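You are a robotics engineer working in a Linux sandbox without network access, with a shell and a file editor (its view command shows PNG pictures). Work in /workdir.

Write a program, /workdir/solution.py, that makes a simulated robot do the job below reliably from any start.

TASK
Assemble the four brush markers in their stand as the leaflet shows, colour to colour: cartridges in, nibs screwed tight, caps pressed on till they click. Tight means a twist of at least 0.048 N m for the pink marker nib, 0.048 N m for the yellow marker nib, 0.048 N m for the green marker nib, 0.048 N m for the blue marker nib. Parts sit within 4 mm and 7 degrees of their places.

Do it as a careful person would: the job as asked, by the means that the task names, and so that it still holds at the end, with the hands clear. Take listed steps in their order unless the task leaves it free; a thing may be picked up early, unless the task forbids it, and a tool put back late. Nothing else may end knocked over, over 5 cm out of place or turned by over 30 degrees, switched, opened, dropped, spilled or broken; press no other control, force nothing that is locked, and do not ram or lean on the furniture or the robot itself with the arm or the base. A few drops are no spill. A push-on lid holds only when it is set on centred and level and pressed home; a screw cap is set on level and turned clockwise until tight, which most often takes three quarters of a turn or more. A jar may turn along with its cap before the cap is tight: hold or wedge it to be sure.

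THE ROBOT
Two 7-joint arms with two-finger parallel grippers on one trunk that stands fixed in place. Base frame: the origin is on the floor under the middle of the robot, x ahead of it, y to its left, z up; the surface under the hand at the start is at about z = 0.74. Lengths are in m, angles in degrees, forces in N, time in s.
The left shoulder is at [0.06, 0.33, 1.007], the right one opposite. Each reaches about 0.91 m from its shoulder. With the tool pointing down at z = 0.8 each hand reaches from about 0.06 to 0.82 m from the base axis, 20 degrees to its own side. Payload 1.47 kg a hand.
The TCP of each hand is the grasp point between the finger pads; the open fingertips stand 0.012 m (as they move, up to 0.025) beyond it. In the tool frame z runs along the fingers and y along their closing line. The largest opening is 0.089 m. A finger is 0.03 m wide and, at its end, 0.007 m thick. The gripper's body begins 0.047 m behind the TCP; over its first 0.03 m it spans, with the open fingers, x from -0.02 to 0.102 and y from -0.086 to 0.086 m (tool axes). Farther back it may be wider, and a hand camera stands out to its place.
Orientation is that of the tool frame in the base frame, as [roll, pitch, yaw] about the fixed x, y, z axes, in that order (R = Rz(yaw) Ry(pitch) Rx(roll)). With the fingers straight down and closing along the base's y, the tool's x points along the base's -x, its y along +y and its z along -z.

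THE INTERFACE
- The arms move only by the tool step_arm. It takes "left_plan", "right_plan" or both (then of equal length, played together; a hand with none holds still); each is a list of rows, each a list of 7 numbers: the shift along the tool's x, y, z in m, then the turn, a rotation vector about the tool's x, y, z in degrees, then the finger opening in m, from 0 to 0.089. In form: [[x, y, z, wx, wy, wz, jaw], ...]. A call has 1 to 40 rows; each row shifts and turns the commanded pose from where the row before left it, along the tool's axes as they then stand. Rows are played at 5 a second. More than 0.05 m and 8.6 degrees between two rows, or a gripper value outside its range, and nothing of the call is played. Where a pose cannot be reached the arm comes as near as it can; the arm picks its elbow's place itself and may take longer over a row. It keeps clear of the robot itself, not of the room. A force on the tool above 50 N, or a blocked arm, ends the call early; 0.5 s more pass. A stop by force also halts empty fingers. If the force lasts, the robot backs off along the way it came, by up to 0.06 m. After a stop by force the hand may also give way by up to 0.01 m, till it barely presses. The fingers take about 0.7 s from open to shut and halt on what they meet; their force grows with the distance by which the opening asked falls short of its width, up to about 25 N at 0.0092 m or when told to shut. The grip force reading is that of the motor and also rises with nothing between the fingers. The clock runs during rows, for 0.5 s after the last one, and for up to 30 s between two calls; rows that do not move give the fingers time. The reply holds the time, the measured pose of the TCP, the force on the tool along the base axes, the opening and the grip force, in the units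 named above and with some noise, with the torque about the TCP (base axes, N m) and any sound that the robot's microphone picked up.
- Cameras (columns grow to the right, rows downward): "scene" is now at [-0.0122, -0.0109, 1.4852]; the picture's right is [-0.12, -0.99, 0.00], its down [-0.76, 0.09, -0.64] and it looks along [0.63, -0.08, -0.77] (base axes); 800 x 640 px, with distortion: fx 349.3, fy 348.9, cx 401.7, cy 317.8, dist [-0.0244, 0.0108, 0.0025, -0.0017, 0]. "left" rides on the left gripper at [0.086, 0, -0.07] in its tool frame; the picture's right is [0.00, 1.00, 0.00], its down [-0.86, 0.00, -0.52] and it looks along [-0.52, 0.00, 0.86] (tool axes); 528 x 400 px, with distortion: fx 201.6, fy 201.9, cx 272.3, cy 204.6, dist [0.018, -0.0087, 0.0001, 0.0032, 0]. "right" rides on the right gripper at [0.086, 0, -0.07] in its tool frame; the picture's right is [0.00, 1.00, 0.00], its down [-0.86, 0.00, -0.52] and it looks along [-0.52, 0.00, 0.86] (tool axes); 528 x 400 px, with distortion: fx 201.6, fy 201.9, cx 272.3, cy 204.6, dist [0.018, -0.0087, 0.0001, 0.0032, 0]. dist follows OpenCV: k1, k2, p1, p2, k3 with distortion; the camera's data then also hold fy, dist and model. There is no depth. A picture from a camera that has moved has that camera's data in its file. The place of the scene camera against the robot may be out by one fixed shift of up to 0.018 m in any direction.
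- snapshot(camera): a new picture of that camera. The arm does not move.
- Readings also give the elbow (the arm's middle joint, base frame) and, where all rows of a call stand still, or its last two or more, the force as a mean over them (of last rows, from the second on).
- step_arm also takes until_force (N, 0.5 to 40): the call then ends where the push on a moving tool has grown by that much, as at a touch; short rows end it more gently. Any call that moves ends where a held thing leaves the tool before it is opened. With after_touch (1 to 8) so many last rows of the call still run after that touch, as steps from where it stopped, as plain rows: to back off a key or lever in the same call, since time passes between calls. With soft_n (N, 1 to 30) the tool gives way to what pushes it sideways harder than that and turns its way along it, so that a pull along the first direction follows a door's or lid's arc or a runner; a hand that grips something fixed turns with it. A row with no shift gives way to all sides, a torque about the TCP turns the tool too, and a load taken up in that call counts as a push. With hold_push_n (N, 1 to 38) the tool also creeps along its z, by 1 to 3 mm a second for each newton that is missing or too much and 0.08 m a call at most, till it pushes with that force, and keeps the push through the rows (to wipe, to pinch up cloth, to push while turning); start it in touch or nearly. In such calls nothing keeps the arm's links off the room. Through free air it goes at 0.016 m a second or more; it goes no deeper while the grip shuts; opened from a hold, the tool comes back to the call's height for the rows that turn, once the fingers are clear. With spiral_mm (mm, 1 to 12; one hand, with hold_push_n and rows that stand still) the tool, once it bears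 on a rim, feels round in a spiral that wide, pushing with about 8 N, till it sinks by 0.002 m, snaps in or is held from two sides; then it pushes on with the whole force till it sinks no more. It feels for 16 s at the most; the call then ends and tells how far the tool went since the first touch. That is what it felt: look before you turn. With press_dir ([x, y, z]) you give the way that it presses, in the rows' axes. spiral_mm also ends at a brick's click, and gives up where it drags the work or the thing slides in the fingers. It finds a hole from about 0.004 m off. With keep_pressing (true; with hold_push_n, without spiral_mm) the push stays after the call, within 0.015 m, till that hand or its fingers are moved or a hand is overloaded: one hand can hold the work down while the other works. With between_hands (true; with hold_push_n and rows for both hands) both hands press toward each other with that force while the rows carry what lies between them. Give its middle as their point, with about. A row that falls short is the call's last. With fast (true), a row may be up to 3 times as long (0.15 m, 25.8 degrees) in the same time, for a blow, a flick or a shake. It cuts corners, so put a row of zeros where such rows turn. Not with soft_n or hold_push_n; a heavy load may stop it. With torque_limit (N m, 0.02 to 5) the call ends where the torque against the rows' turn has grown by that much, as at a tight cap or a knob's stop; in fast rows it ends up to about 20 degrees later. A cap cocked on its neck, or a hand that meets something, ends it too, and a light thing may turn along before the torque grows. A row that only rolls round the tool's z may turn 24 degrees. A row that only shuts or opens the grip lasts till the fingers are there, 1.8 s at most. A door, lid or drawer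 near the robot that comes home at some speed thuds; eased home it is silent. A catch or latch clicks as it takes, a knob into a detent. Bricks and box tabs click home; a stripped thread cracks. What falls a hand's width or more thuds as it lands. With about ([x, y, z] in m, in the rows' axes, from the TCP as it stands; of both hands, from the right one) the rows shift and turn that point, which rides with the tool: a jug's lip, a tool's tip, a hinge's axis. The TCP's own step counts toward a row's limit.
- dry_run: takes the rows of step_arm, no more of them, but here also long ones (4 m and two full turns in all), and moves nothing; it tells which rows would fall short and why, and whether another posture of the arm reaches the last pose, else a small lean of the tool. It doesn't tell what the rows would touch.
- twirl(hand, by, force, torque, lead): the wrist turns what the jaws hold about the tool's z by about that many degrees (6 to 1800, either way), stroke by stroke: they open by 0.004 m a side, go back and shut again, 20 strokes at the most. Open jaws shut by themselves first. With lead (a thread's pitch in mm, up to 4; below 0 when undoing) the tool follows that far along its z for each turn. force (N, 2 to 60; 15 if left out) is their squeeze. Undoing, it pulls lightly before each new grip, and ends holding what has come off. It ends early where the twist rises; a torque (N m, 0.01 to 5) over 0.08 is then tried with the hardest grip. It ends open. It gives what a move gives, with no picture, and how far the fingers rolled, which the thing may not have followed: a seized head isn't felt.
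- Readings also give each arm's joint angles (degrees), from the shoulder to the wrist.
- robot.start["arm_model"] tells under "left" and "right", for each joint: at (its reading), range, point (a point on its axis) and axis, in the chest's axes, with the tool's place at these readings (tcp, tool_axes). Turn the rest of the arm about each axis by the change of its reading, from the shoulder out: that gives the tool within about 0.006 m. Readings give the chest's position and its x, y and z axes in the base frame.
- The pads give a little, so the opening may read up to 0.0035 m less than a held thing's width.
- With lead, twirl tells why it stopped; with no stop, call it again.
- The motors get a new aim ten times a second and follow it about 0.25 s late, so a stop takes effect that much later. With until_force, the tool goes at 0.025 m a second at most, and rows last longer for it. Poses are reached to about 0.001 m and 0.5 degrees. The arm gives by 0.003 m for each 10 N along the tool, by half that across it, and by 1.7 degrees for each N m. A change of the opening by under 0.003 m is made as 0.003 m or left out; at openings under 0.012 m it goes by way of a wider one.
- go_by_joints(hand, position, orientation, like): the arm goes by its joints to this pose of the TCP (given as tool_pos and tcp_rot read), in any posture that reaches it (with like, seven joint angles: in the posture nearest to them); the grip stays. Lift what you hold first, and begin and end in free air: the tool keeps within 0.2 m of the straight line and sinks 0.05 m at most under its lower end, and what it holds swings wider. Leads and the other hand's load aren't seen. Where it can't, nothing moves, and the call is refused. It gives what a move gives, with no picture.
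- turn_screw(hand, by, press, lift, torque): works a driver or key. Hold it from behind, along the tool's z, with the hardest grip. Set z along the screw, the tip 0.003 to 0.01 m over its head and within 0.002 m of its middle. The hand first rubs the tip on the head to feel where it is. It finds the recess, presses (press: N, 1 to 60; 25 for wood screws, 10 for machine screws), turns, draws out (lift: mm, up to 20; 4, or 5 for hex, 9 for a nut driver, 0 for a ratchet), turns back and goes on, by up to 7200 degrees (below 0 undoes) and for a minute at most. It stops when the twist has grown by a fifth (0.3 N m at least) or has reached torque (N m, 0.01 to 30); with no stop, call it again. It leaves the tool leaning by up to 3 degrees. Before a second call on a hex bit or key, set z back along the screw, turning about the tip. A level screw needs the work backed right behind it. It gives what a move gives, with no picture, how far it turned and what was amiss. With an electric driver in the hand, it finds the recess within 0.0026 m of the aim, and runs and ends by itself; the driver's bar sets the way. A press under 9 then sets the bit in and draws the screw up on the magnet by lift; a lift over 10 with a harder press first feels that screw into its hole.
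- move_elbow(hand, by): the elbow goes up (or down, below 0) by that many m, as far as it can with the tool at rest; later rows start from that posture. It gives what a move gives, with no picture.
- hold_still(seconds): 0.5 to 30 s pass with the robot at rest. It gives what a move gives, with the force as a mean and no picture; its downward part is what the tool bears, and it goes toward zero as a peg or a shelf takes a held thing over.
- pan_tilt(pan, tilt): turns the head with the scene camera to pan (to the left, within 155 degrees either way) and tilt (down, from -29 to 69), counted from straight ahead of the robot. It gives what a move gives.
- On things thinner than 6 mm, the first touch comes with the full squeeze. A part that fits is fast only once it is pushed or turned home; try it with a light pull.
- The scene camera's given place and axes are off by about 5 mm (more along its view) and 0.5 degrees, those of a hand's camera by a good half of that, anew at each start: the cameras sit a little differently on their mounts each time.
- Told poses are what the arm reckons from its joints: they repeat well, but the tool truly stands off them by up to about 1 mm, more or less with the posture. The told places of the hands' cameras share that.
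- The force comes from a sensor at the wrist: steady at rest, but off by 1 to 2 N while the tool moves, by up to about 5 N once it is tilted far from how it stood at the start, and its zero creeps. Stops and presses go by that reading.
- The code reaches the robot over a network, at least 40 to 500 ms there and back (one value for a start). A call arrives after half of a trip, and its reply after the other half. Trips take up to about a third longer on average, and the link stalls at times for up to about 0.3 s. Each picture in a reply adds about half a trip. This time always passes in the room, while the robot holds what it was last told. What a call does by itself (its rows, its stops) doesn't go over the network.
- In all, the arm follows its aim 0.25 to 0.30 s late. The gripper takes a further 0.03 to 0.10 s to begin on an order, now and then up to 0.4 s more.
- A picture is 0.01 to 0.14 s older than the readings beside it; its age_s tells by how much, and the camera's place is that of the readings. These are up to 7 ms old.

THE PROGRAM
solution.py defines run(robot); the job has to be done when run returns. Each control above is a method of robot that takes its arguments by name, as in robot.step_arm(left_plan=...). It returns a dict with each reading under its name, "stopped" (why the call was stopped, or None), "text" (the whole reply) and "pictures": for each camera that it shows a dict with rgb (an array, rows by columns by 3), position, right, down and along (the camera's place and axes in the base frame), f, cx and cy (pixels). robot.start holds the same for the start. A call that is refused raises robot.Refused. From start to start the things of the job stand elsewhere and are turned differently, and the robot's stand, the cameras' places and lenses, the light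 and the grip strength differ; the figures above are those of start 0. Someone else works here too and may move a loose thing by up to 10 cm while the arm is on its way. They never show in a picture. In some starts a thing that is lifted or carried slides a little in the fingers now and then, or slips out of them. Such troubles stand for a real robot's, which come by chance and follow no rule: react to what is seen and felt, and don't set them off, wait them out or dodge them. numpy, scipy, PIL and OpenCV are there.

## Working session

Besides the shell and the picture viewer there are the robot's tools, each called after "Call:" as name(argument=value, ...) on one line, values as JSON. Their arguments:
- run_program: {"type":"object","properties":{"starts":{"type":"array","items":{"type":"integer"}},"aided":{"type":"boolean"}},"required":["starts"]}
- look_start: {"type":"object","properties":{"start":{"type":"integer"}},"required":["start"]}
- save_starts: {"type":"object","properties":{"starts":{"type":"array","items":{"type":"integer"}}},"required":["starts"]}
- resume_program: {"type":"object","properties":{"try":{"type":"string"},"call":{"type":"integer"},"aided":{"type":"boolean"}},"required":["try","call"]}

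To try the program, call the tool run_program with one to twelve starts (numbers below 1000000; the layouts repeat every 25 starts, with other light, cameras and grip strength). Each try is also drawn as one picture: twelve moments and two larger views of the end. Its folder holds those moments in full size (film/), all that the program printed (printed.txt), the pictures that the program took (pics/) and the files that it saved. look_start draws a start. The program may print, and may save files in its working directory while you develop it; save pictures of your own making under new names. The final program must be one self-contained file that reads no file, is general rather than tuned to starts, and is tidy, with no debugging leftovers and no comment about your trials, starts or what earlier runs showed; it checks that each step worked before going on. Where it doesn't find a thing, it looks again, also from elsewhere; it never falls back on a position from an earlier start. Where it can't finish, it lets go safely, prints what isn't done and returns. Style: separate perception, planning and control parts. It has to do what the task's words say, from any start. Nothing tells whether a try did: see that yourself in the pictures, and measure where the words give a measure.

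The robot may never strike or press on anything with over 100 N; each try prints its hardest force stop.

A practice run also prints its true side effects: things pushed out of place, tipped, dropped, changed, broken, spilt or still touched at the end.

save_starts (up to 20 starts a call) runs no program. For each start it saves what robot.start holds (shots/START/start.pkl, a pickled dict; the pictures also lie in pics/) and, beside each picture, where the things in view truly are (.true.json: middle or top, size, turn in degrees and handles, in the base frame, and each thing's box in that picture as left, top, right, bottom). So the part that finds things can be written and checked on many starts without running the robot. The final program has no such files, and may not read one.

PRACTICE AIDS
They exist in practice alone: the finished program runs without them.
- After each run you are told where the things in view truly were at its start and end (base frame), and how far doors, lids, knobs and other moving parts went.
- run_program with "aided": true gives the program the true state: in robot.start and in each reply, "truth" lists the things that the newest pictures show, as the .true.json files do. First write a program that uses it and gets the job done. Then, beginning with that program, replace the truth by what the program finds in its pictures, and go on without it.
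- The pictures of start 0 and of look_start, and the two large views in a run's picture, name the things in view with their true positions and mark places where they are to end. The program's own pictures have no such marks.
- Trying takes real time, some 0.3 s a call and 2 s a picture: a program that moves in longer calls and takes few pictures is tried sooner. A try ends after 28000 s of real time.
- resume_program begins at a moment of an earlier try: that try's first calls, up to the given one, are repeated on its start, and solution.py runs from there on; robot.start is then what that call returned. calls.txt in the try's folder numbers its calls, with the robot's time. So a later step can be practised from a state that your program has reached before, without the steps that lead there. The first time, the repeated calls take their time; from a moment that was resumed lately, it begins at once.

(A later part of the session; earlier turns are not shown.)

```bash
cd /workdir; cat src/50_job.py
```

```text
# =============================================================================
# The job
# =============================================================================

TRIES = 6                   # for each step of each marker
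SNUG = 0.06                 # N m: a little over what the task asks
TIGHT = 0.14                # N m: the nib is at the end of its thread, which bears much more
THREAD_PITCH = 2 * MM
THREAD_TURN = 1070          # from a nib that is set on to one that is tight


class Job:
    def __init__(self, robot):
        self.rig = Rig(robot)
        self.arms = [Arm(self.rig, hand) for hand in HANDS]
        self.world = World()
        self.scene_shift = np.zeros(3)      # what the head's camera is out by
        self.failed_picks = []
        self.turned = dict.fromkeys(COLOURS, 0.0)   # how far each nib has been screwed on
        self.clicked = set()                        # the colours of the caps that were heard to go home

    # --- Getting about

    def other(self, arm):
        return self.arms[1 - self.arms.index(arm)]

    def planner(self, arm):
        other = self.other(arm)
        return Planner(arm.chain, arm.posture, self.world, other.chain.solids(other.posture, other.width),
                       self.failed_picks, arm.refused)

    def travel(self, arm, reach):
        """Go to the posture above a reach. Where the robot strays from the route, the rest is planned anew."""
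        if reach is None:
            raise Setback(f"the {arm.hand} arm cannot get there")
        arm.refused.append(reach.above)
        for _ in range(12):
            route = self.planner(arm).route(reach.above, arm.width, arm.load)
            if route is None:
                break
            if arm.go_along(route):
                arm.refused.pop()
                return
        raise Setback(f"no free way for the {arm.hand} arm")

    def park(self, arm):
        if not arm.parked:
            self.travel(arm, self.planner(arm).park(np.sign(arm.chain.shoulder[1])))
            arm.parked = True

    def arms_for(self, place):
        """The arms, first the one nearer to a place, each with the other one out of its way."""
        for arm in sorted(self.arms, key=lambda arm: np.linalg.norm(place - arm.chain.shoulder) + 0.05 * arm.parked):
            self.park(self.other(arm))
            yield arm

    # --- Looking

    def take_pictures(self, arm, reach):
        if arm.jaw < JAW_OPEN:
            arm.set_jaw(JAW_OPEN)
        self.travel(arm, reach)
        first = arm.picture()
        arm.move_to(shifted(reach.pose, reach.pose[:3, 1] * BASELINE))
        return [first, arm.picture()]

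    def look(self, place, distance, slant, azimuth=None, side=0):
        """Two views of a place by whichever empty hand gets there, from its shoulder's side unless told otherwise."""
        for arm in self.arms_for(place):
            facing = azimuth_of(place - arm.chain.shoulder) if azimuth is None else azimuth
            reach = not arm.load and self.planner(arm).look(place, distance, slant, facing + side)
            if reach:
                return [arm.view(*picture) for picture in self.take_pictures(arm, reach)]
        raise Setback("no hand can look there")

    def calibrate(self, arm):
        """Find how a hand's camera sits and what the light is like, while it looks at the stand."""
        self.park(self.other(arm))
        place = self.world.stand.pose[:3, 3]
        for slant in (5, 20, 35):
            reach = self.planner(arm).look(place, 0.2, slant, azimuth_of(place - arm.chain.shoulder))
            pictures = self.take_pictures(arm, reach)
            arm.gains = white_balance(pictures[0][0])
            arm.mount = find_camera_mount([picture for picture, _ in pictures], arm.width)
            if arm.mount is not None:
                stand = measure_stand([arm.view(*picture) for picture in pictures], self.world.stand)
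                if stand:
                    return stand
        arm.mount = None
        raise Setback(f"the {arm.hand} hand's camera does not show the fingers and the stand")

    def scene_view(self, picture):
        return View(picture, shifted(camera_pose(picture), self.scene_shift), white_balance(picture))

    def survey(self):
        """Take in the whole table with the head's camera, with both arms out of the way."""
        for arm in self.arms:
            self.park(arm)
        for pan, tilt in ((0, 50), (-20, 42), (20, 58)):
            self.rig.call("pan_tilt", pan=pan, tilt=tilt)
            picture = self.rig.picture("scene")
            if note_scene(self.scene_view(picture), self.world):
                break
        else:
            raise Setback("the stand is not in sight")
        new_arms = [arm for arm in self.arms[::-1] if arm.mount is None]
        if new_arms:
            seen = self.world.stand
            for arm in new_arms:
                self.world.stand = measured = self.calibrate(arm)
            self.scene_shift += (measured.pose - seen.pose)[:3, 3] * [1, 1, 0]
            note_scene(self.scene_view(picture), self.world)
            self.world.stand = measured

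    def inspect(self):
        """Look at the stand from the front, and correct what is known of it and of its markers."""
        world, unseen = self.world, list(COLOURS)
        for side in (0, 25, -25):
            views = self.look(world.stand.pose[:3, 3] + UP * 0.055, 0.2, 50, azimuth_of(world.stand.pose[:3, 1]), side)
            world.stand = measure_stand(views, world.stand) or world.stand
            counts = {colour: steps_seen(views, world, colour) for colour in unseen}
            unseen = [colour for colour in unseen if counts[colour] is None]
            for colour, seen in counts.items():
                done = world.progress[colour]
                if seen is not None and seen > done and STEPS[seen - 1] is TIGHTEN:
                    seen -= 1       # tightness has to be felt
                if seen not in (None, min(done, STEPS.index(PRESS_CAP))):
                    print(f"The {colour} marker looks {seen} steps done, not {done}.")
                    world.progress[colour] = seen
            if not unseen:
                return
        print(f"Not made out in the stand: {', '.join(unseen)}.")

    def look_for(self, kind, colour, place, standing, side):
        """The part, seen from close by and from a good side, if it is near the place."""
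        for _ in range(3):
            target = place * [1, 1, 0] + UP * (self.world.level_at(place) + (40 * MM if standing else 10 * MM))
            views = self.look(target, *((0.21, 38) if standing else (0.18, 5)), side=side)
            found = note_parts(views, place, self.world)
            part = next((part for part in found if part.kind is kind and part.colour == colour), None)
            if part is None or (np.linalg.norm((part.middle - place)[:2]) < 40 * MM and (standing or part.is_lying)):
                break
            place, standing = part.middle, not part.is_lying
        return part

    def look_round(self):
        """Wide looks from above at the stand and the boards, which also show what the stand hides from the head."""
        world = self.world
        for thing in (world.stand, *world.boards):
            with contextlib.suppress(Setback):
                for view in self.look(thing.pose[:3, 3] + [0.04, 0, 0], 0.27, 0):
                    world.spots += find_spots(view, world)

    def locate(self, kind, colour):
        """Look for a part where it is likely to be; then look round, and again from other sides."""
        for side in (0, 50, -50):
            visited = []
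            while places := [(place, standing) for place, standing in likely_places(self.world, kind, colour)
                             if all(np.linalg.norm((place - other)[:2]) > 40 * MM for other in visited)]:
                visited.append(places[0][0])
                part = self.look_for(kind, colour, *places[0], side)
                if part:
                    return part
            if side == 0:
                self.look_round()
        raise Setback(f"the {colour} {kind.name} was not found")

    # --- Handling parts

    def come_round(self, arm, reach, part, sunk):
        """Bring the open fingers round a part, after a last look at it from just above."""
        arm.set_jaw(reach.jaw)
        self.travel(arm, reach)
        top = part.at(np.array([0, part.kind.length]))[:, 2].max() + part.kind.radius * part.is_lying
        hover = shifted(reach.pose, UP * min(reach.rise, top + 30 * MM - reach.pose[2, 3]))
        if arm.sink(hover):
            raise Setback(f"the fingers met something above the {part}")
        seen = measure_again(arm.view(*arm.picture()), part, sunk)
        if seen is None:
            raise Setback(f"the {part} is no longer where it was")
        pose = holding(reach.load, seen, reach.pose[:3, 1])
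        if arm.sink(pose, stops=[hover[2, 3] - pose[2, 3] - 6 * MM, 8 * MM]):
            if arm.pose[2, 3] - pose[2, 3] > 2 * MM:
                raise Setback(f"the fingers met something beside the {part}")
            arm.rise_to(arm.pose[2, 3] + MM)
        return seen

    def pick(self, arm, reach, part):
        self.failed_picks.append(reach.pose)
        part = self.come_round(arm, reach, part, sunk_length(part.kind, part.axis))
        arm.grip(reach.load.width)
        arm.load = between_pads(replace(part, handle=reach.load.handle), arm.pose)
        del self.world.loose[part.kind, part.colour]
        arm.rise_to(arm.pose[2, 3] + 20 * MM, speed=0.04)
        arm.rise_to(reach.pose[2, 3] + reach.rise)
        self.failed_picks.pop()

    def lay_down(self, arm):
        reach = self.planner(arm).laying(arm.load)
        self.travel(arm, reach)
        arm.sink(shifted(reach.pose, -3 * MM * UP), stops=[20 * MM])
        part = arm.load.placed(arm.pose)
        arm.let_go()
        self.world.note(replace(part, handle=0))
        arm.rise_to(reach.pose[2, 3] + reach.rise)

    def make_handy(self, part):
        """Lay a part that can't be taken to its place, or else one that is in its way, somewhere better."""
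        points = part.at(np.linspace(0, part.kind.length, 7))[None]
        gaps = {other: clearance(other.solids(), points)[0] for other in self.world.loose.values() if other is not part}
        for moved in [part] + [other for other in sorted(gaps, key=gaps.get) if gaps[other] < 30 * MM]:
            for arm in self.arms_for(moved.middle):
                reach = self.planner(arm).clearing(moved)
                if reach:
                    self.pick(arm, reach, moved)
                    return self.lay_down(arm)
        raise Setback(f"there is no way to take the {part}")

    def fetch(self, step, colour):
        """Take the part for a step so that it can be put in its place; gives the arm that has it."""
        for _ in range(4):
            part = self.locate(step.kind, colour)
            for arm in self.arms_for(part.middle):
                reach = self.planner(arm).fetching(part, step)
                if reach:
                    self.pick(arm, reach, part)
                    return arm
            self.make_handy(part)
        raise Setback(f"there is no way to bring the {colour} {step.kind.name} to its place")

    # --- The steps

    def take_aim(self, arm, step):
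        """Carry the load over its place and look at that from both sides; gives the reach and the point to aim at."""
        self.park(self.other(arm))
        reach = self.planner(arm).placing(arm.load, step)
        self.travel(arm, reach)
        above, pictures = shifted(reach.pose, UP * reach.rise), []
        for pose in lookouts(above):
            arm.move_to(pose)
            pictures.append(arm.picture())
        arm.check_load(pictures)
        aim = measure_aim([arm.view(*picture) for picture in pictures], self.world, step, arm.load.colour)
        if aim is None:
            raise Setback(f"the place for the {arm.load} is not as expected")
        return reach, aim

    def put_in(self, arm, step):
        """Lower the load into its place; where it stops on a rim, feel round for the opening."""
        reach, aim = self.take_aim(arm, step)
        clicks = self.rig.clicks

        def pose_at(height, offset=0.0):
            foot = aim * [1, 1, 0] + UP * (HOLE_FLOOR + height) + offset
            return holding(arm.load, replace(arm.load, foot=foot, axis=UP), reach.pose[:3, 1])

        def foot_height():
            return arm.load.placed(arm.pose).foot[2] - HOLE_FLOOR

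        arm.move_to(pose_at(step.end + reach.rise))
        arm.sink(pose_at(step.mouth + 8 * MM))
        deepest = step.end - (0.0 if step is SET_CARTRIDGE else 9 * MM)
        stops = sorted({step.mouth + 2 * MM, step.narrows + 5 * MM, step.narrows + 2 * MM}, reverse=True)
        for offset in search_offsets(reach.pose, step.play):
            touched = arm.sink(pose_at(deepest, offset), [height - deepest for height in stops], force=4.0)
            if step is SET_CAP and self.rig.clicks > clicks:
                return reach
            if not touched and step is not SET_CARTRIDGE:
                raise Setback(f"the {arm.load} meets nothing at its place")
            if foot_height() < step.inside:
                return reach
            stops = [foot_height() + 2.5 * MM, foot_height() + 1.5 * MM]
            arm.move_to(pose_at(stops[0], offset))
        raise Setback(f"the {arm.load} does not go in")

    def add_part(self, step, colour):
        arm = self.fetch(step, colour)
        clicks = self.rig.clicks
        try:
            reach = self.put_in(arm, step)
        except Setback as setback:
            if not arm.load or isinstance(setback, Slide):
                raise
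            print(f"Looking again, as {setback}.")
            arm.rise_clear()
            self.survey()
            self.inspect()
            reach = self.put_in(arm, step)
        arm.load = None
        if step is SET_NIB:
            self.turned[colour] = 0.0
        elif step is SET_CAP:
            self.press(arm, colour, clicks, (10, 14))
        arm.let_go()
        arm.rise_to(reach.pose[2, 3] + reach.rise)

    def press(self, arm, colour, clicks, forces):
        """Press a cap down, harder each time, until there are more clicks than there were."""
        for force in forces:
            if self.rig.clicks == clicks:
                arm.move_to(shifted(arm.pose, -12 * MM * UP), speed=0.005, until_force=force)
        if self.rig.clicks > clicks:
            self.clicked.add(colour)
        else:
            self.clicked.discard(colour)

    def press_home(self, colour):
        """Press a cap that has not clicked yet from above, with the shut fingertips."""
        marker = self.world.marker(colour)
        for arm in () if colour in self.clicked else self.arms_for(marker.foot):
            reach = self.planner(arm).pressing(marker)
            if reach:
                arm.set_jaw(reach.jaw)
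                self.travel(arm, reach)
                clicks = self.rig.clicks
                if arm.sink(shifted(reach.pose, -6 * MM * UP), stops=[18 * MM]):
                    self.press(arm, colour, clicks, (12, 22, 32))
                arm.rise_to(reach.pose[2, 3] + reach.rise)
                break
        if colour not in self.clicked:
            raise Setback(f"the {colour} cap does not click")

    def tighten(self, colour):
        """One hand holds the barrel while the other screws the nib on, stroke by stroke."""
        marker = self.world.marker(colour)
        nib = Part(NIB, colour, marker.at(SET_NIB.end), UP)
        turner = min(self.arms, key=lambda arm: np.linalg.norm(nib.foot - arm.chain.shoulder))
        holder = self.other(turner)
        self.park(turner)
        hold = self.planner(holder).steadying(marker)
        if hold is None:
            raise Setback(f"there is no way to hold the {marker}")
        self.come_round(holder, hold, marker, HOLE_DEPTH)
        holder.grip(marker.width)
        reach = self.planner(turner).screwing(nib)
        if reach is None:
            raise Setback(f"there is no way to turn the {nib}")
        self.screw(turner, reach, nib)
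        turner.rise_to(reach.pose[2, 3] + reach.rise)
        holder.let_go()
        self.park(turner)
        holder.rise_to(hold.pose[2, 3] + hold.rise)

    def screw(self, arm, reach, nib):
        def arc(first, last, per_row):
            """Poses round the nib that follow it down as far as it has been screwed."""
            angles = np.linspace(first, last, int(np.ceil(abs(last - first) / per_row)) + 1)[1:]
            sunk = min(self.turned[nib.colour], THREAD_TURN) / 360 * THREAD_PITCH
            return np.array([shifted(turned_about(pose, nib.foot, angle), -UP * sunk) for angle in angles])

        def angle_now():
            return (azimuth_of(arm.pose[:3, 1]) - azimuth_of(pose[:3, 1]) + 180) % 360 - 180

        stroke, pictures = reach.stroke, []
        pose = shifted(reach.pose, UP * reach.rise)
        arm.set_jaw(reach.jaw)
        self.travel(arm, reach)
        for first, last in ((0, -stroke), (-stroke, stroke)):
            arm.follow(arc(first, last, 20), fast=True)
            pictures.append(arm.picture())
        nib = measure_nib([arm.view(*picture) for picture in pictures], nib)
        if nib is None:
            raise Setback("the nib is not on its barrel")
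        pose = holding(reach.load, nib, pose[:3, 1])
        if arm.sink(arc(0, stroke, stroke)[-1], stops=[30 * MM, 8 * MM]):
            raise Setback(f"the fingers met something beside the {nib}")
        for _ in range(int(1.8 * THREAD_TURN / (2 * stroke)) + 1):
            slack = arm.twist(nib.foot)
            arm.set_jaw(0.0)
            if abs(arm.width - nib.width) > 3 * MM:
                raise Setback(f"the fingers do not hold the {nib}")
            poses = arc(stroke, -stroke, 8 if self.turned[nib.colour] + 2 * stroke < 0.9 * THREAD_TURN else 5)
            lead = np.linspace(0, 2 * stroke / 360 * THREAD_PITCH, len(poses))
            tight = (arm.follow(shifted(poses, -np.outer(lead, UP)), chained=True, torque_limit=SNUG)
                     and self.turn_home(arm, nib, slack, room=angle_now() + stroke))
            self.turned[nib.colour] += stroke - angle_now()
            twist = arm.twist(nib.foot)
            arm.set_jaw(reach.jaw)
            if tight and twist - arm.twist(nib.foot) > SNUG:
                return
            arm.follow(arc(angle_now(), stroke + 0.1, 20), chained=True, fast=True)
        raise Setback(f"the {nib} does not get tight")

    @staticmethod
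    def turn_home(arm, nib, slack, room):
        """Turn on in small steps, within so many degrees, while the nib drags; tells whether it came to its end."""
        twists = []
        for _ in range(int(room / 2)):
            arm.follow([turned_about(arm.pose, nib.foot, -2)])
            twists.append(arm.twist(nib.foot) - slack)
            if twists[-1] > TIGHT or (len(twists) >= 14 and min(twists[-12:]) > SNUG):
                return True
            if len(twists) >= 4 and max(twists[-2:]) < SNUG / 2:
                break
        return False

    # --- The whole

    def withdraw(self, extra_height=0.0):
        """Get both hands up and empty: a part that one of them carries is laid down."""
        for arm in sorted(self.arms, key=lambda arm: -arm.pose[2, 3]):
            if arm.jaw == 0 and not arm.load:
                arm.let_go()
            arm.rise_clear(extra_height)
            if not arm.load:
                self.park(arm)
        for arm in self.arms:
            if arm.load:
                self.lay_down(arm)

    def next_task(self, failures):
        """The earliest step that is still to do, for the marker at which it has failed least; or None."""
        tasks = [(STEPS[done], colour) for colour, done in self.world.progress.items() if done < len(STEPS)]
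        tasks = [task for task in tasks if failures[task] < TRIES]
        return min(tasks, key=lambda task: (STEPS.index(task[0]), failures[task]), default=None)

    def work(self, step, colour):
        if step is TIGHTEN:
            self.tighten(colour)
        elif step is PRESS_CAP:
            self.press_home(colour)
        else:
            self.add_part(step, colour)

    def do(self):
        failures, unsure, mishaps = collections.Counter(), True, 0
        while mishaps < TRIES and (task := self.next_task(failures)):
            step, colour = task
            try:
                if unsure:
                    mishaps += 1
                    self.withdraw(0.02 * (mishaps - 1))
                    self.survey()
                    if any(failures.values()):
                        self.inspect()
                    unsure, mishaps = False, 0
                    continue
                failures[task] += 1
                self.work(step, colour)
                self.world.progress[colour] += 1
                following = self.next_task(failures)
                if not following or following[0] is not step:
                    self.inspect()
            except Setback as setback:
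                print(f"Setback at '{step.name}', {colour}: {setback}.")
                unsure = True

    def clear_away(self, arm):
        """Park an arm. A load that could not be laid on a free patch is set down right under the hand."""
        if arm.load:
            arm.sink(shifted(arm.pose, UP * (TABLE_Z - arm.load.placed(arm.pose).lowest)))
            arm.let_go()
            arm.rise_clear()
        self.park(arm)

    def wind_up(self):
        """Leave the hands empty and clear, and tell what is not done."""
        for move in (self.withdraw, *(functools.partial(self.clear_away, arm) for arm in self.arms)):
            try:
                move()
            except Setback as setback:
                print(f"While clearing the hands: {setback}.")
        left = [f"{colour}: {step.name}" for colour, done in self.world.progress.items() for step in STEPS[done:]]
        print("Not done: " + "; ".join(left) if left else "All four markers are assembled.")


def run(robot):
    job = Job(robot)
    try:
        job.do()
    finally:
        job.wind_up()
```

```bash
cd /workdir; cat src/20_perception.py
```

```text
# =============================================================================
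# Perception
# =============================================================================

TABLE_CHROMA = np.array([-0.15, 0.0, -0.11])    # log of red, green and blue over green, in white light


def camera_pose(picture):
    return make_pose(picture["position"], frame(picture["along"], picture["right"]))


class View:
    """A white-balanced picture with the pose of its camera."""

    def __init__(self, picture, pose, gains=1.0):
        self.pose, self.origin = pose, pose[:3, 3]
        self.rgb = picture["rgb"].astype(np.float32) * np.float32(gains)
        self.focus = np.array([picture["f"], picture.get("fy", picture["f"])])
        self.middle = np.array([picture["cx"], picture["cy"]]) - 0.5
        self.distortion = np.array(picture.get("dist", np.zeros(5)), float)
        self.clear = np.ones(self.rgb.shape[:2], np.uint8)    # zero where the robot's own hand is in the way
        self.fixed = collections.defaultdict(lambda: np.zeros_like(self.clear))    # where a colour is no loose part's
        self.maps = {}

    def project(self, points):
        local = (points - self.origin) @ self.pose[:3, :3]
        depth = np.maximum(local[..., 2], 0.01)
        x, y = np.clip(local[..., 0] / depth, -2, 2), np.clip(local[..., 1] / depth, -2, 2)
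        k1, k2, p1, p2, k3 = self.distortion
        r2 = x * x + y * y
        radial = 1 + r2 * (k1 + np.minimum(r2, 3) * (k2 + r2 * k3))
        bent = np.stack([x * radial + 2 * p1 * x * y + p2 * (r2 + 2 * x * x),
                         y * radial + 2 * p2 * x * y + p1 * (r2 + 2 * y * y)], axis=-1)
        return bent * self.focus + self.middle

    def on_plane(self, pixels, height):
        """Where the rays through the pixels meet a level plane."""
        straight = (np.reshape(pixels, (-1, 1, 2)) - self.middle) / self.focus
        straight = cv2.undistortPoints(straight, np.eye(3), self.distortion).reshape(-1, 2)
        rays = np.column_stack([straight, np.ones(len(straight))]) @ self.pose[:3, :3].T
        return self.origin + rays * ((height - self.origin[2]) / np.minimum(rays[:, 2:], -1e-3))

    def chroma(self):
        """Log of red over green and of blue over green, which shade does not change."""
        logs = np.log(cv2.GaussianBlur(self.rgb, (0, 0), 0.6) + 5)
        return logs[..., 0] - logs[..., 1], logs[..., 2] - logs[..., 1]

    def redness(self):
        return cv2.GaussianBlur(self.chroma[0], (0, 0), 0.8)


def sample(image, pixels):
    """Bilinear values of an image at pixels of any shape; zero outside it."""
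    return ndimage.map_coordinates(image, [pixels[..., 1], pixels[..., 0]], order=1, output=np.float32)


def white_balance(picture):
    """Gains that give the table top, the greenest large surface in view, its own colour."""
    small = cv2.resize(picture["rgb"], None, fx=0.25, fy=0.25, interpolation=cv2.INTER_AREA).reshape(-1, 3)
    small = small[(small.min(axis=1) > 35) & (small.max(axis=1) < 240)]
    logs = np.log(small.astype(float))
    logs -= logs[:, 1:2]
    greenness = -logs[:, 0] - 0.3 * logs[:, 2]
    low, high = np.percentile(greenness, [88, 97])
    return np.exp(TABLE_CHROMA - np.median(logs[(greenness >= low) & (greenness <= high)], axis=0))


# --- Fitting the outline of a rigid body to edges ----------------------------

def circle(radius, height=0.0, count=32):
    return heading(np.arange(count) * 360 / count) * radius + UP * height


def outline(view, pieces, spacing=1.5):
    """Points round the silhouette of convex pieces, each given by its corners, with outward image normals."""
    hulls = []
    for corners in pieces:
        pixels = view.project(corners)
        order = cv2.convexHull(pixels.astype(np.float32), returnPoints=False).ravel()
        sides = np.roll(pixels[order], -1, axis=0) - pixels[order]
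        lengths = np.linalg.norm(sides, axis=1) + 1e-9
        hulls.append((corners[order], pixels[order], sides[:, ::-1] * [1, -1] / lengths[:, None], lengths))
    all_points, all_normals = [], []
    for hull in hulls:
        corners, _, normals, lengths = hull
        ends = np.cumsum(lengths)
        steps = np.arange(spacing / 2, ends[-1], max(spacing, ends[-1] / 400))
        side = np.searchsorted(ends, steps)
        back = ((ends[side] - steps) / lengths[side])[:, None]
        points = corners[side] * back + np.roll(corners, -1, axis=0)[side] * (1 - back)
        beyond = view.project(points) + normals[side]
        outer = np.ones(len(points), bool)
        for other in hulls:
            if other is not hull:
                outer &= (beyond @ other[2].T - dot(other[1], other[2])).max(axis=1) > 0.3
        all_points.append(points[outer])
        all_normals.append(normals[side][outer])
    return np.vstack(all_points), np.vstack(all_normals)


def find_edges(image, pixels, normals, reach):
    """Offset along each normal at which the image falls most steeply, and by how much per pixel."""
    offsets = np.arange(-reach - 1, reach + 1.01, 0.5)
    profiles = sample(image, pixels[:, None] + offsets[:, None] * normals[:, None])
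    falls = ndimage.convolve1d(profiles[:, :-2] - profiles[:, 2:], [0.25, 0.5, 0.25], axis=1, mode="nearest")
    offsets = offsets[1:-1]
    best = 1 + np.argmax((falls * np.exp(-0.5 * (offsets / (1.3 * reach)) ** 2))[:, 1:-1], axis=1)
    before, peak, after = (falls[np.arange(len(best)), best + k] for k in (-1, 0, 1))
    between = 0.5 * (after - before) / np.maximum(2 * peak - before - after, 1e-6)
    return offsets[best] + 0.5 * np.clip(between, -1, 1), np.where(np.abs(between) <= 1, peak, 0)


@dataclass(eq=False)
class Fit:
    pose: np.ndarray
    found: int      # points of the outline at which an edge lies
    expected: int   # points of the outline that are in view

    @property
    def support(self):
        return self.found / max(self.expected, 1)


def fit_outline(views, body, pose, spread, reaches=(5, 3, 2, 2)):
    """Move a body from a guessed pose until its outline lies on edges in the views.

    The spread says how far the guess may be out: three shifts in mm and three turns, in the body's axes.
    Blur makes all edges seem a little too far in or out; that is fitted along with the pose.
    """
    scale = np.array([MM] * 3 + [np.radians(1)] * 3)
    stiffness = 1 / np.array([*spread, 0.3]) ** 2
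    moved = np.zeros(7)
    for reach in reaches:
        slopes, offsets, expected = [], [], 0
        for view in views:
            points, normals = outline(view, [transform(pose, piece) for piece in body.pieces])
            local = (points - pose[:3, 3]) @ pose[:3, :3]
            pixels = view.project(points)
            seen = body.shows(view, local, pixels, normals) & (sample(view.clear, pixels) > 0.99)
            points, normals, local, pixels = points[seen], normals[seen], local[seen], pixels[seen]
            offset, fall = find_edges(body.image(view), pixels, normals, reach)
            real = body.is_edge(view, pixels + offset[:, None] * normals, normals, fall)
            nudged = view.project(points[:, None] + 1e-4 * pose[:3, :3].T)
            push = dot(nudged - pixels[:, None], normals[:, None]) / 1e-4
            slope = np.column_stack([np.hstack([push, np.cross(local, push)]) * scale, np.ones(len(push))])
            slopes.append(slope[real])
            offsets.append(offset[real])
            expected += len(points)
        slopes, offsets = np.vstack(slopes), np.concatenate(offsets) - moved[6]
        step = np.zeros(7)
        for tolerance in (reach, reach / 2, reach / 3, reach / 4):
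            weights = 1 / (1 + ((offsets - slopes @ step) / tolerance) ** 2) ** 2
            step = np.linalg.solve(slopes.T @ (slopes * weights[:, None]) + np.diag(stiffness),
                                   slopes.T @ (offsets * weights) - stiffness * moved)
        pose = pose @ make_pose(step[:3] * MM, turn(step[3:6]))
        moved += step
    return Fit(pose, int(np.sum(np.abs(offsets - slopes @ step) < 0.9)), expected)


class Body:
    """What fit_outline needs: convex pieces, and a mix of red, green and blue that is high on them."""
    pieces, mix, least_fall = (), (0, 0, 0), 5

    def image(self, view):
        if self.mix not in view.maps:
            view.maps[self.mix] = view.rgb @ np.float32(self.mix)
        return view.maps[self.mix]

    def shows(self, view, points, pixels, normals):
        return np.ones(len(points), bool)

    def is_edge(self, view, pixels, normals, falls):
        return falls > self.least_fall


class Holes(Body):
    """The stand's holes, at the lower rim of their chamfer."""
    mix, least_fall = (-1, 0, 0.4), 8

    def __init__(self, middles):
        self.pieces = [circle(HOLE_RADIUS, -1.5 * MM) + middle for middle in middles]


class OnTable(Body):
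    """A pale or wooden thing, which is redder than the table round it."""
    least_fall = 0.012

    def __init__(self, corners):
        self.pieces = [corners]

    def image(self, view):
        return view.redness

    def is_edge(self, view, pixels, normals, falls):
        return (falls > self.least_fall) & (sample(surface(view, "table"), pixels + 3 * normals) > 0.5)


class Fingers(Body):
    """The open fingers in the frame of the hand's camera as it should sit."""
    mix, least_fall = (-0.33, -0.34, -0.33), 10

    def __init__(self, width):
        self.corner = np.array([0, width / 2, fingertip(width)])
        layers = [((15.1, -14.1), (0.0, 1.0), (-0.3, -39)), ((16.1, -14.1), (2.0, 6.7), (-1.7, -39))]
        self.pieces = [transform(np.linalg.inv(CAMERA_POSE),
                                 (self.corner + np.array(list(itertools.product(*layer))) * MM) * [1, side, 1])
                       for layer in layers for side in (-1, 1)]

    def shows(self, view, points, pixels, normals):
        points = transform(CAMERA_POSE, points)
        points[:, 1] = np.abs(points[:, 1])
        x, y, z = (points - self.corner).T / MM
        pad_without_corners = (y < 0.01) & (z > -30) & ((np.abs(x) < 11) | (z < -5))
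        return pad_without_corners | ((y > 2.6) & (z > -17))


def find_camera_mount(pictures, width):
    """The true pose of a hand's camera in the tool frame, from where it sees the fingers; or None."""
    views, fingers = [View(picture, CAMERA_POSE) for picture in pictures], Fingers(width)
    rough = fit_outline(views, fingers, CAMERA_POSE, [8, 8, 8, 0.01, 0.01, 0.01], (16, 10, 5, 3))
    fit = fit_outline(views, fingers, rough.pose, [3, 3, 3, 0.3, 0.3, 0.3], (3, 2, 2))
    return CAMERA_POSE @ np.linalg.inv(fit.pose) @ CAMERA_POSE if fit.support > 0.6 else None


def hull_mask(view, pieces, margin):
    """The pixels that convex pieces cover, with a margin in pixels."""
    mask = np.zeros(view.clear.shape, np.uint8)
    for corners in pieces:
        cv2.fillConvexPoly(mask, cv2.convexHull(np.int32(view.project(corners) * 8)), 1, shift=3)
    return cv2.dilate(mask, cv2.getStructuringElement(cv2.MORPH_ELLIPSE, (2 * margin + 1,) * 2)) > 0


def hand_view(picture, tool, mount, gains, width):
    """A view of a hand's camera, with the hand itself masked out."""
    view = View(picture, tool @ mount, gains)
    hide_hand(view, tool, width)
    return view


def hide_hand(view, tool, width):
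    boxes = [box for pair in finger_boxes(width) for box in pair] + [PALM]
    view.clear[hull_mask(view, [box.placed(tool).skin(1.0) for box in boxes], 2)] = 0


# --- Parts -------------------------------------------------------------------

# For each colour: a mix that is high on it and about nought on the room, and the
# limits a * red chroma + b * blue chroma > c within which a pixel counts as of that colour.
PAINTS = {
    "pink": ((0.35, -1.0, 0.65), [(1, 0, 0.22), (-0.3, 1, 0.0)]),
    "yellow": ((0.25, 0.55, -1.1), [(0, -1, 0.47), (-1.6, -1, 0.3), (1, 0, -0.15)]),
    "green": ((-0.9, 0.9, -0.1), [(-1, 0, 0.29), (0.3, -1, 0.1)]),
    "blue": ((-0.4, -0.6, 1.0), [(0, 1, 0.18), (-1, 0, -0.06)]),
}
LYING_LEVELS = np.array([0, 10, 20, 38]) * MM
STANDING_LEVELS = np.array([0, 4, 9, 20]) * MM
SOCKET_DEPTH = 16.2 * MM


def paint(view, colour):
    """For each pixel, from 0 to 1, how surely it is of the colour."""
    if colour not in view.maps:
        red, blue = view.chroma
        margin = np.minimum.reduce([a * red + b * blue - c for a, b, c in PAINTS[colour][1]])
        view.maps[colour] = np.clip(0.5 + margin / 0.12, 0, 1).astype(np.float32)
    return view.maps[colour]


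def blobs(mask, least_area):
    """The pixels (column, row) of each connected patch."""
    _, labels, stats, _ = cv2.connectedComponentsWithStats(np.uint8(mask))
    return [np.argwhere(labels[y:y + h, x:x + w] == k)[:, ::-1] + (x, y)
            for k, (x, y, w, h, area) in enumerate(stats) if k and area >= least_area]


class PartBody(Body):
    """A part, with its middle as the origin and its axis as z. So much of its foot may be sunk out of sight."""

    def __init__(self, kind, colour, sunk=0.0):
        self.kind, self.colour, self.sunk, self.mix = kind, colour, sunk, PAINTS[colour][0]
        self.pieces = [np.vstack([circle(r0, max(s0, sunk)), circle(r1, s1)]) - UP * kind.length / 2
                       for s0, s1, r0, r1 in kind.sections]

    def is_painted(self, stations):
        return self.kind.is_coloured(stations, 0.7 * MM) & (stations > self.sunk + MM if self.sunk else True)

    def shows(self, view, points, pixels, normals):
        stands_out = sample(view.fixed[self.colour], pixels + 2 * normals) == 0
        return self.is_painted(points[:, 2] + self.kind.length / 2) & stands_out

    def is_edge(self, view, pixels, normals, falls):
        inside, outside = (sample(paint(view, self.colour), pixels + k * normals) for k in (-1.3, 2.5))
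        return (falls > 4) & (inside > 0.3) & (outside < 0.6)

    def agreement(self, views, middles, axes):
        """For many poses: the share of points inside that have the colour, and that of points just outside."""
        kind = self.kind
        stations = np.linspace(self.sunk + 2 * MM, kind.length - 3 * MM, 11)
        stations = stations[self.is_painted(stations)]
        radii = kind.radius_at(stations)[:, None]
        centres = middles[:, None] + (stations - kind.length / 2)[:, None] * axes[:, None]
        sums = np.zeros((2, 2, len(middles)))
        for view in views:
            sight = unit(middles - view.origin)
            across = unit(np.cross(axes, sight) + 1e-9)
            along = np.cross(sight, across)
            end_on = np.abs(dot(axes, sight))[:, None]
            inner = [centres + k * radii * across[:, None] for k in (-0.65, 0, 0.65)]
            outer = [centres + k * (radii + 3 * MM) * across[:, None] for k in (-1, 1)]
            for end, sign in ((0, -1), (kind.length, 1)):
                face = middles + (end - kind.length / 2) * axes
                beyond = face + sign * along * (kind.radius_at(end) * end_on + 3 * MM)
< truncated lines 315-470 >
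...------------

SURFACE_REDNESS = {"table": (-0.24, -0.075), "pale": (-0.075, 0.08), "wood": (0.05, 0.4)}
CELL = 4 * MM
WORK_AREA = np.array([[0.2, -0.8], [1.1, 0.8]])


def surface(view, name):
    """For each pixel, from 0 to 1, how surely it shows that surface."""
    if name not in view.maps:
        low, high = SURFACE_REDNESS[name]
        view.maps[name] = np.clip(0.5 + np.minimum(view.redness - low, high - view.redness) / 0.05, 0, 1)
    return view.maps[name]


def placements(view, name, height, inside, outside, yaws):
    """Level poses, best first, at which one rectangle (x0, x1, y0, y1) shows a surface and others the table."""
    xs, ys = (np.arange(low, high, CELL) for low, high in WORK_AREA.T)
    cells = np.stack(np.meshgrid(xs, ys, [height], indexing="ij"), -1)[:, :, 0]
    own, table = (sample(surface(view, key), view.project(cells)) for key in (name, "table"))
    ticks = np.arange(-60, 61) * CELL
    offsets = np.stack(np.meshgrid(ticks, ticks, indexing="ij"), -1)

    def share(image, rectangles, yaw):
        x, y = np.moveaxis(offsets @ turn(UP * yaw)[:2, :2], -1, 0)
        masks = [(x >= x0) & (x <= x1) & (y >= y0) & (y <= y1) for x0, x1, y0, y1 in rectangles]
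        return cv2.filter2D(image, -1, np.float32(np.mean([m / m.sum() for m in masks], axis=0)),
                            borderType=cv2.BORDER_CONSTANT)

    scores = np.array([share(own, [inside], yaw) + share(table, outside, yaw) for yaw in yaws]) / 2
    while scores.max() > 0.55:
        k, row, column = np.unravel_index(np.argmax(scores), scores.shape)
        yield make_pose(cells[row, column], turn(UP * yaws[k]))
        scores[:, np.linalg.norm(cells - cells[row, column], axis=-1) < 0.2] = 0


def slab_placements(view, name, size, height):
    x, y = np.asarray(size[:2]) / 2
    near, far = 6 * MM, 22 * MM + height - TABLE_Z
    rim = [(x + near, x + far, -y, y), (-x - far, -x - near, -y, y),
           (-x, x, y + near, y + far), (-x, x, -y - far, -y - near)]
    return placements(view, name, height, (-x, x, -y, y), rim, np.arange(-90, 90, 4))


def fit_slab(views, size, pose, reaches):
    return fit_outline(views, OnTable(slab(size).skin(1.0)), pose, [15, 15, 0.01, 0.01, 0.01, 4], reaches)


def find_stand(view, known):
    """The stand, with the order of the colours read from its labels; or None. A known one has not been turned round."""
    patch = np.array([(x, y, 0) for x in (-10, 0, 10) for y in (-3, 0, 3)]) * MM

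    def label_shares(stand):
        pixels = view.project(transform(stand.pose, LABELS[:, None] + patch))
        return np.array([sample(paint(view, colour), label).mean() for colour, label in zip(stand.order, pixels)])

    for rough in slab_placements(view, "wood", STAND_SIZE, STAND_TOP):
        fitted = fit_slab([view], STAND_SIZE, rough, (6, 4, 2, 2)).pose
        stands = [Stand(pose, order) for pose in (fitted, fitted @ make_pose(np.zeros(3), turn(UP * 180)))
                  for order in itertools.permutations(COLOURS)
                  if not known or (order == known.order and pose[:3, 0] @ known.pose[:3, 0] > 0)]
        best = max(stands, key=lambda stand: label_shares(stand).sum())
        if np.sum(label_shares(best) > 0.3) >= (2 if known else 3):
            return best
    return None


def find_boards(view, known):
    """The boards. The one with studs shows them as dark dots, but so do sockets once their parts are gone."""
    light = view.rgb.max(axis=2)
    dots = 1 - ndimage.minimum_filter(light, 7) / (cv2.medianBlur(np.uint8(light.clip(0, 255)), 15) + 1.0)
    boards = []
    for rough in itertools.islice(slab_placements(view, "pale", BOARD_SIZE, STUD_BOARD_TOP), 2):
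        board = refined_board([view], Board(rough, True), (6, 4, 2, 2))
        pixels = view.project(transform(board.pose, STUDS))
        coloured = np.max([sample(cv2.dilate(paint(view, c), np.ones((7, 7))), pixels) for c in COLOURS], axis=0)
        studded = [other.studded for other in known if np.linalg.norm(other.pose[:3, 3] - board.pose[:3, 3]) < 0.15]
        if not (studded[0] if studded else np.sum((sample(dots, pixels) > 0.25) & (coloured < 0.3)) >= 2):
            raised = shifted(board.pose, (SOCKET_BOARD_TOP - STUD_BOARD_TOP) * UP)
            board = refined_board([view], Board(raised, False), (6, 4, 2, 2))
        boards.append(board)
    return boards


def refined_board(views, board, reaches):
    fit = fit_slab(views, board.size, board.pose, reaches)
    return replace(board, pose=fit.pose) if fit.support > 0.4 and fit.found > 60 else board


def find_leaflet(view):
    """A box that begins at the leaflet's leaning face and takes in all that is behind it; or None."""
    y, lean = LEAFLET_WIDTH / 2, make_pose(np.zeros(3), turn([0, LEAFLET_LEAN, 0]))
    face = transform(lean, np.array([(0, side * y, z) for side in (-1, 1) for z in (0, LEAFLET_SLANT)]))
    rim = [(-0.02, -0.004, -y, y), (0, 0.05, y + 0.01, y + 0.05), (0, 0.05, -y - 0.05, -y - 0.01)]
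    for rough in placements(view, "pale", TABLE_Z, (0.004, 0.03, -y, y), rim, np.arange(-40, 41, 4)):
        fit = fit_outline([view], OnTable(face), rough, [15, 15, 0.01, 0.01, 0.01, 4], (6, 4, 2, 2))
        if fit.support > 0.25:
            return Box.between([0, -y, -0.1], [0.25, y, LEAFLET_SLANT]).placed(fit.pose @ lean)
    return None


def blank_out_fixtures(view, world):
    """Take the leaflet's prints, the labels and the markers in the stand out of a view's colours."""
    leaflet, face = world.leaflet, [[-1, side, height] for side in (-1, 1) for height in (-0.45, 1)]
    prints = hull_mask(view, [transform(leaflet.pose, leaflet.half * face)] if leaflet else [], 2)
    patch = np.array([(x, y, 0) for x in (-25, 25) for y in (-11, 11)]) * MM
    for colour, label in zip(world.stand.order, LABELS):
        pieces = [transform(world.stand.pose, label + patch)]
        if world.progress[colour]:
            pieces += [corners for corners, _, _ in slices_of(world.marker(colour))]
        view.fixed[colour] = np.uint8(prints | hull_mask(view, pieces, 4))
        paint(view, colour)[view.fixed[colour] > 0] = 0


def find_spots(view, world):
    """The patches of the parts' colours on the table, the boards and the stand that no known part accounts for."""
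    blank_out_fixtures(view, world)
    light = view.rgb.mean(axis=2)
    lit = light > 0.4 * np.percentile(light, 75)
    ground = np.float32(lit) * np.maximum(surface(view, "table"), surface(view, "pale"))
    ground[hull_mask(view, [world.stand.solid().skin(1.0)], 0)] = 1
    least_area = 30 * MM ** 2 * (view.focus[0] / (view.origin[2] - TABLE_Z)) ** 2
    spots = []
    for colour in COLOURS:
        patches = unexplained(view, colour, world.loose.values(), 0.35)
        for pixels in blobs(cv2.morphologyEx(np.uint8(patches), cv2.MORPH_CLOSE, np.ones((7, 3))), least_area):
            middle = pixels.mean(axis=0)
            around = middle + circle(1.0)[:, :2] * (np.ptp(pixels, axis=0) / 2 + 5)
            rough = view.on_plane(middle, SOCKET_BOARD_TOP + 20 * MM)[0]
            level, height = world.level_at(rough), (70 if world.has_sockets_at(rough) else 25) * MM
            place = view.on_plane(middle, level + height / 2)[0]
            if sample(ground, around).mean() > 0.5 and np.all((WORK_AREA[0] < place[:2]) & (place[:2] < WORK_AREA[1])):
                solid = Rod(place - UP * height / 2, place + UP * height / 2, 18 * MM)
                spots.append(Spot(colour, place, [solid] if level < STAND_TOP - MM else []))
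    return spots


def note_scene(view, world):
    """Take what is known of the table anew from a view of all of it; tells whether it shows the stand."""
    stand = find_stand(view, world.stand)
    if stand:
        if not world.stand or np.abs(transform(world.stand.pose, HOLES) - transform(stand.pose, HOLES)).max() > 15 * MM:
            world.stand = stand     # else the close look that was had of it tells more
        world.leaflet = find_leaflet(view) or world.leaflet
        world.boards, world.loose = find_boards(view, world.boards), {}
        world.spots = find_spots(view, world)
    return bool(stand)


# --- Close looks with a hand's camera ----------------------------------------

LOOK_RADIUS = 0.085     # how far from the place looked at a pair of views shows all


def measure_stand(views, stand):
    """The stand's pose from its outline and then from its holes; or None."""
    rough = fit_slab(views, STAND_SIZE, stand.pose, (24, 12, 6, 3))
    fit = fit_outline(views, Holes(HOLES), rough.pose, [5, 5, 0.05, 0.01, 0.01, 2], (5, 3, 2, 2))
    best = fit if fit.support > 0.5 else rough if rough.support > 0.4 else None
    return best and replace(stand, pose=best.pose)


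def rested(part, world):
    """A part that seems to rest on the ground or in a socket, set exactly there."""
    level = world.level_at(part.at(np.linspace(0.2, 0.8, 3) * part.kind.shank))
    if part.tilt < 5 and world.has_sockets_at(part.foot) and part.lowest < level - SOCKET_DEPTH / 2:
        level -= SOCKET_DEPTH
    gap = part.lowest - level
    return part.moved(-UP * gap) if abs(np.sin(np.radians(2 * part.tilt))) < 0.17 and abs(gap) < 6 * MM else part


def right_way_up(views, part):
    """A standing cap as its upper end shows it: the open end is dark in the middle. Other parts stay as they are."""
    if part.kind is not CAP or part.is_lying:
        return part
    top = part.middle + UP * CAP.length / 2
    middle, rim = (np.median([sample(view.rgb.sum(axis=2), view.project(top + circle(radius))) for view in views])
                   for radius in (4 * MM, 8.3 * MM))
    return part if (middle < 0.65 * rim) == (part.axis[2] < 0) else part.reversed()


def note_parts(views, place, world):
    """Bring what is known of the loose parts round a place up to date; gives the parts that were seen well."""
    def is_near(point, reach=LOOK_RADIUS):
        return np.linalg.norm((point - place)[:2]) < reach

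    world.boards = [refined_board(views, board, (10, 6, 3, 2)) for board in world.boards]
    world.loose = {key: part for key, part in world.loose.items() if not is_near(part.middle)}
    world.spots = [spot for spot in world.spots if not is_near(spot.place)]
    for view in views:
        blank_out_fixtures(view, world)
    found = []
    for colour in COLOURS:
        sightings = find_parts(views, colour, world.loose_kinds(colour), lambda p: is_near(p, 1.4 * LOOK_RADIUS))
        parts = [right_way_up(views, rested(s.part, world)) for s in sightings
                 if s.seen > 0.9 and is_near(s.part.middle, 1.2 * LOOK_RADIUS)]
        for part in parts:
            world.note(part)
        found += parts
        for pixels in blobs(unexplained(views[0], colour, [*world.loose.values(), *(s.part for s in sightings)]), 60):
            rough = views[0].on_plane(pixels.mean(axis=0), STUD_BOARD_TOP + 10 * MM)[0]
            level, height = world.level_at(rough), (70 if world.has_sockets_at(rough) else 22) * MM
            (x, y), size, angle = cv2.minAreaRect(np.float32(views[0].on_plane(pixels, level + 10 * MM)[:, :2]))
            middle = np.array([x, y, level + height / 2])
            if is_near(middle):
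                world.spots.append(Spot(colour, middle, [Box(make_pose(middle, turn(UP * angle)), [*size, height])]))
    return found


def measure_again(view, part, sunk):
    """A part from one close view, with its height taken as known; None if it isn't there.

    A part that is partly hidden, but seems not to have moved, is taken to be where it was.
    """
    spread = [0.1, 4, 4, 4, 0.2, 1] if part.is_lying else [4, 4, 0.1, 0.1, 0.1, 1]
    sighting = measure_part([view], part, spread, sunk, (8, 5, 3, 2, 2))
    moved = np.linalg.norm(sighting.part.middle - part.middle)
    if sighting.seen > 0.4 and sighting.quality > 0.55 and moved < 7 * MM:
        return sighting.part
    return part if sighting.seen > 0.4 and sighting.quality > 0.3 and moved < 4 * MM else None


def measure_slide(views, load):
    """From views given in the tool frame: how a part lies in the fingers if it has plainly slid, else None."""
    for view in views:
        view.clear[cv2.GaussianBlur(view.rgb, (0, 0), 1).max(axis=2) < 30] = 0     # too dark to show a colour
    side, pivot = np.array([0.0, 1.0, 0.0]), UP * (fingertip(load.width) - 12 * MM)
    across = np.cross(side, unit(load.middle - views[0].origin))
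    slides = [load.placed(make_pose(pivot + across * shift, turn(side * angle)) @ make_pose(-pivot))
              for shift in np.arange(-20, 21, 2.5) * MM for angle in range(-40, 41, 10)]
    gains = np.array([compare(views, part).gain for part in slides]) / (len(views) * part_mask(views[0], load, 0).sum())
    ends = views[0].project(np.array([part.at(np.array([0, load.kind.length])) for part in (load, *slides)]))
    slight = np.linalg.norm(ends[1:] - ends[0], axis=-1).max(axis=1) <= 7
    return slides[np.argmax(gains)] if gains.max() - gains[slight].max() > 0.075 else None


def measure_marker(views, marker):
    """The sighting of a marker that stands in its hole, where it may lean a little."""
    return measure_part(views, marker, [3, 3, 0.4, 0.4, 0.4, 1], HOLE_DEPTH, (7, 5, 3, 2, 2))


def measure_nib(views, nib):
    """A nib on its barrel, seen from above, with its height taken as known; None if it isn't there."""
    sighting = measure_part(views, nib, [4, 4, 2, 0.2, 0.2, 1], reaches=(8, 5, 3, 2, 2))
    shift = sighting.part.at(NIB.shank / 2) - nib.at(NIB.shank / 2)
    return nib.moved(shift * [1, 1, 0]) if sighting.quality > 0.55 else None


def measure_hole(views, hole):
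    """The middle of one of the stand's holes from a guess, which holds if the hand hides it; None if it isn't there."""
    fit = fit_outline(views, Holes([np.zeros(3)]), make_pose(hole), [4, 4, 0.3, 0.01, 0.01, 0.01], (6, 4, 2, 2))
    return hole if fit.expected < 40 else fit.pose[:3, 3] if fit.support > 0.5 else None


def measure_aim(views, world, step, colour):
    """The point on which a step's part has to be centred; None if its hole or its marker isn't there."""
    if step is SET_BARREL:
        stands = (measure_stand(views, world.stand), world.stand)
        holes = (measure_hole(views, stand.hole(colour)) for stand in stands if stand)
        return next((hole for hole in holes if hole is not None), None)
    sighting = measure_marker(views, world.marker(colour))
    return sighting.part.at(step.narrows) if sighting.quality > 0.55 and sighting.seen > 0.3 else None


def steps_seen(views, world, colour):
    """How many steps the marker of a colour looks to have been through, but for the last one, which does not show.

    None if the views show neither a marker nor an empty hole.
    """
    sightings = [measure_marker(views, world.marker(colour, steps)) for steps in range(1, len(STEPS))]
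    best = max(sightings, key=lambda sighting: sighting.gain)
    if best.quality > 0.55:
        return sightings.index(best) + 1
    return None if measure_hole(views, world.stand.hole(colour)) is None else 0
```

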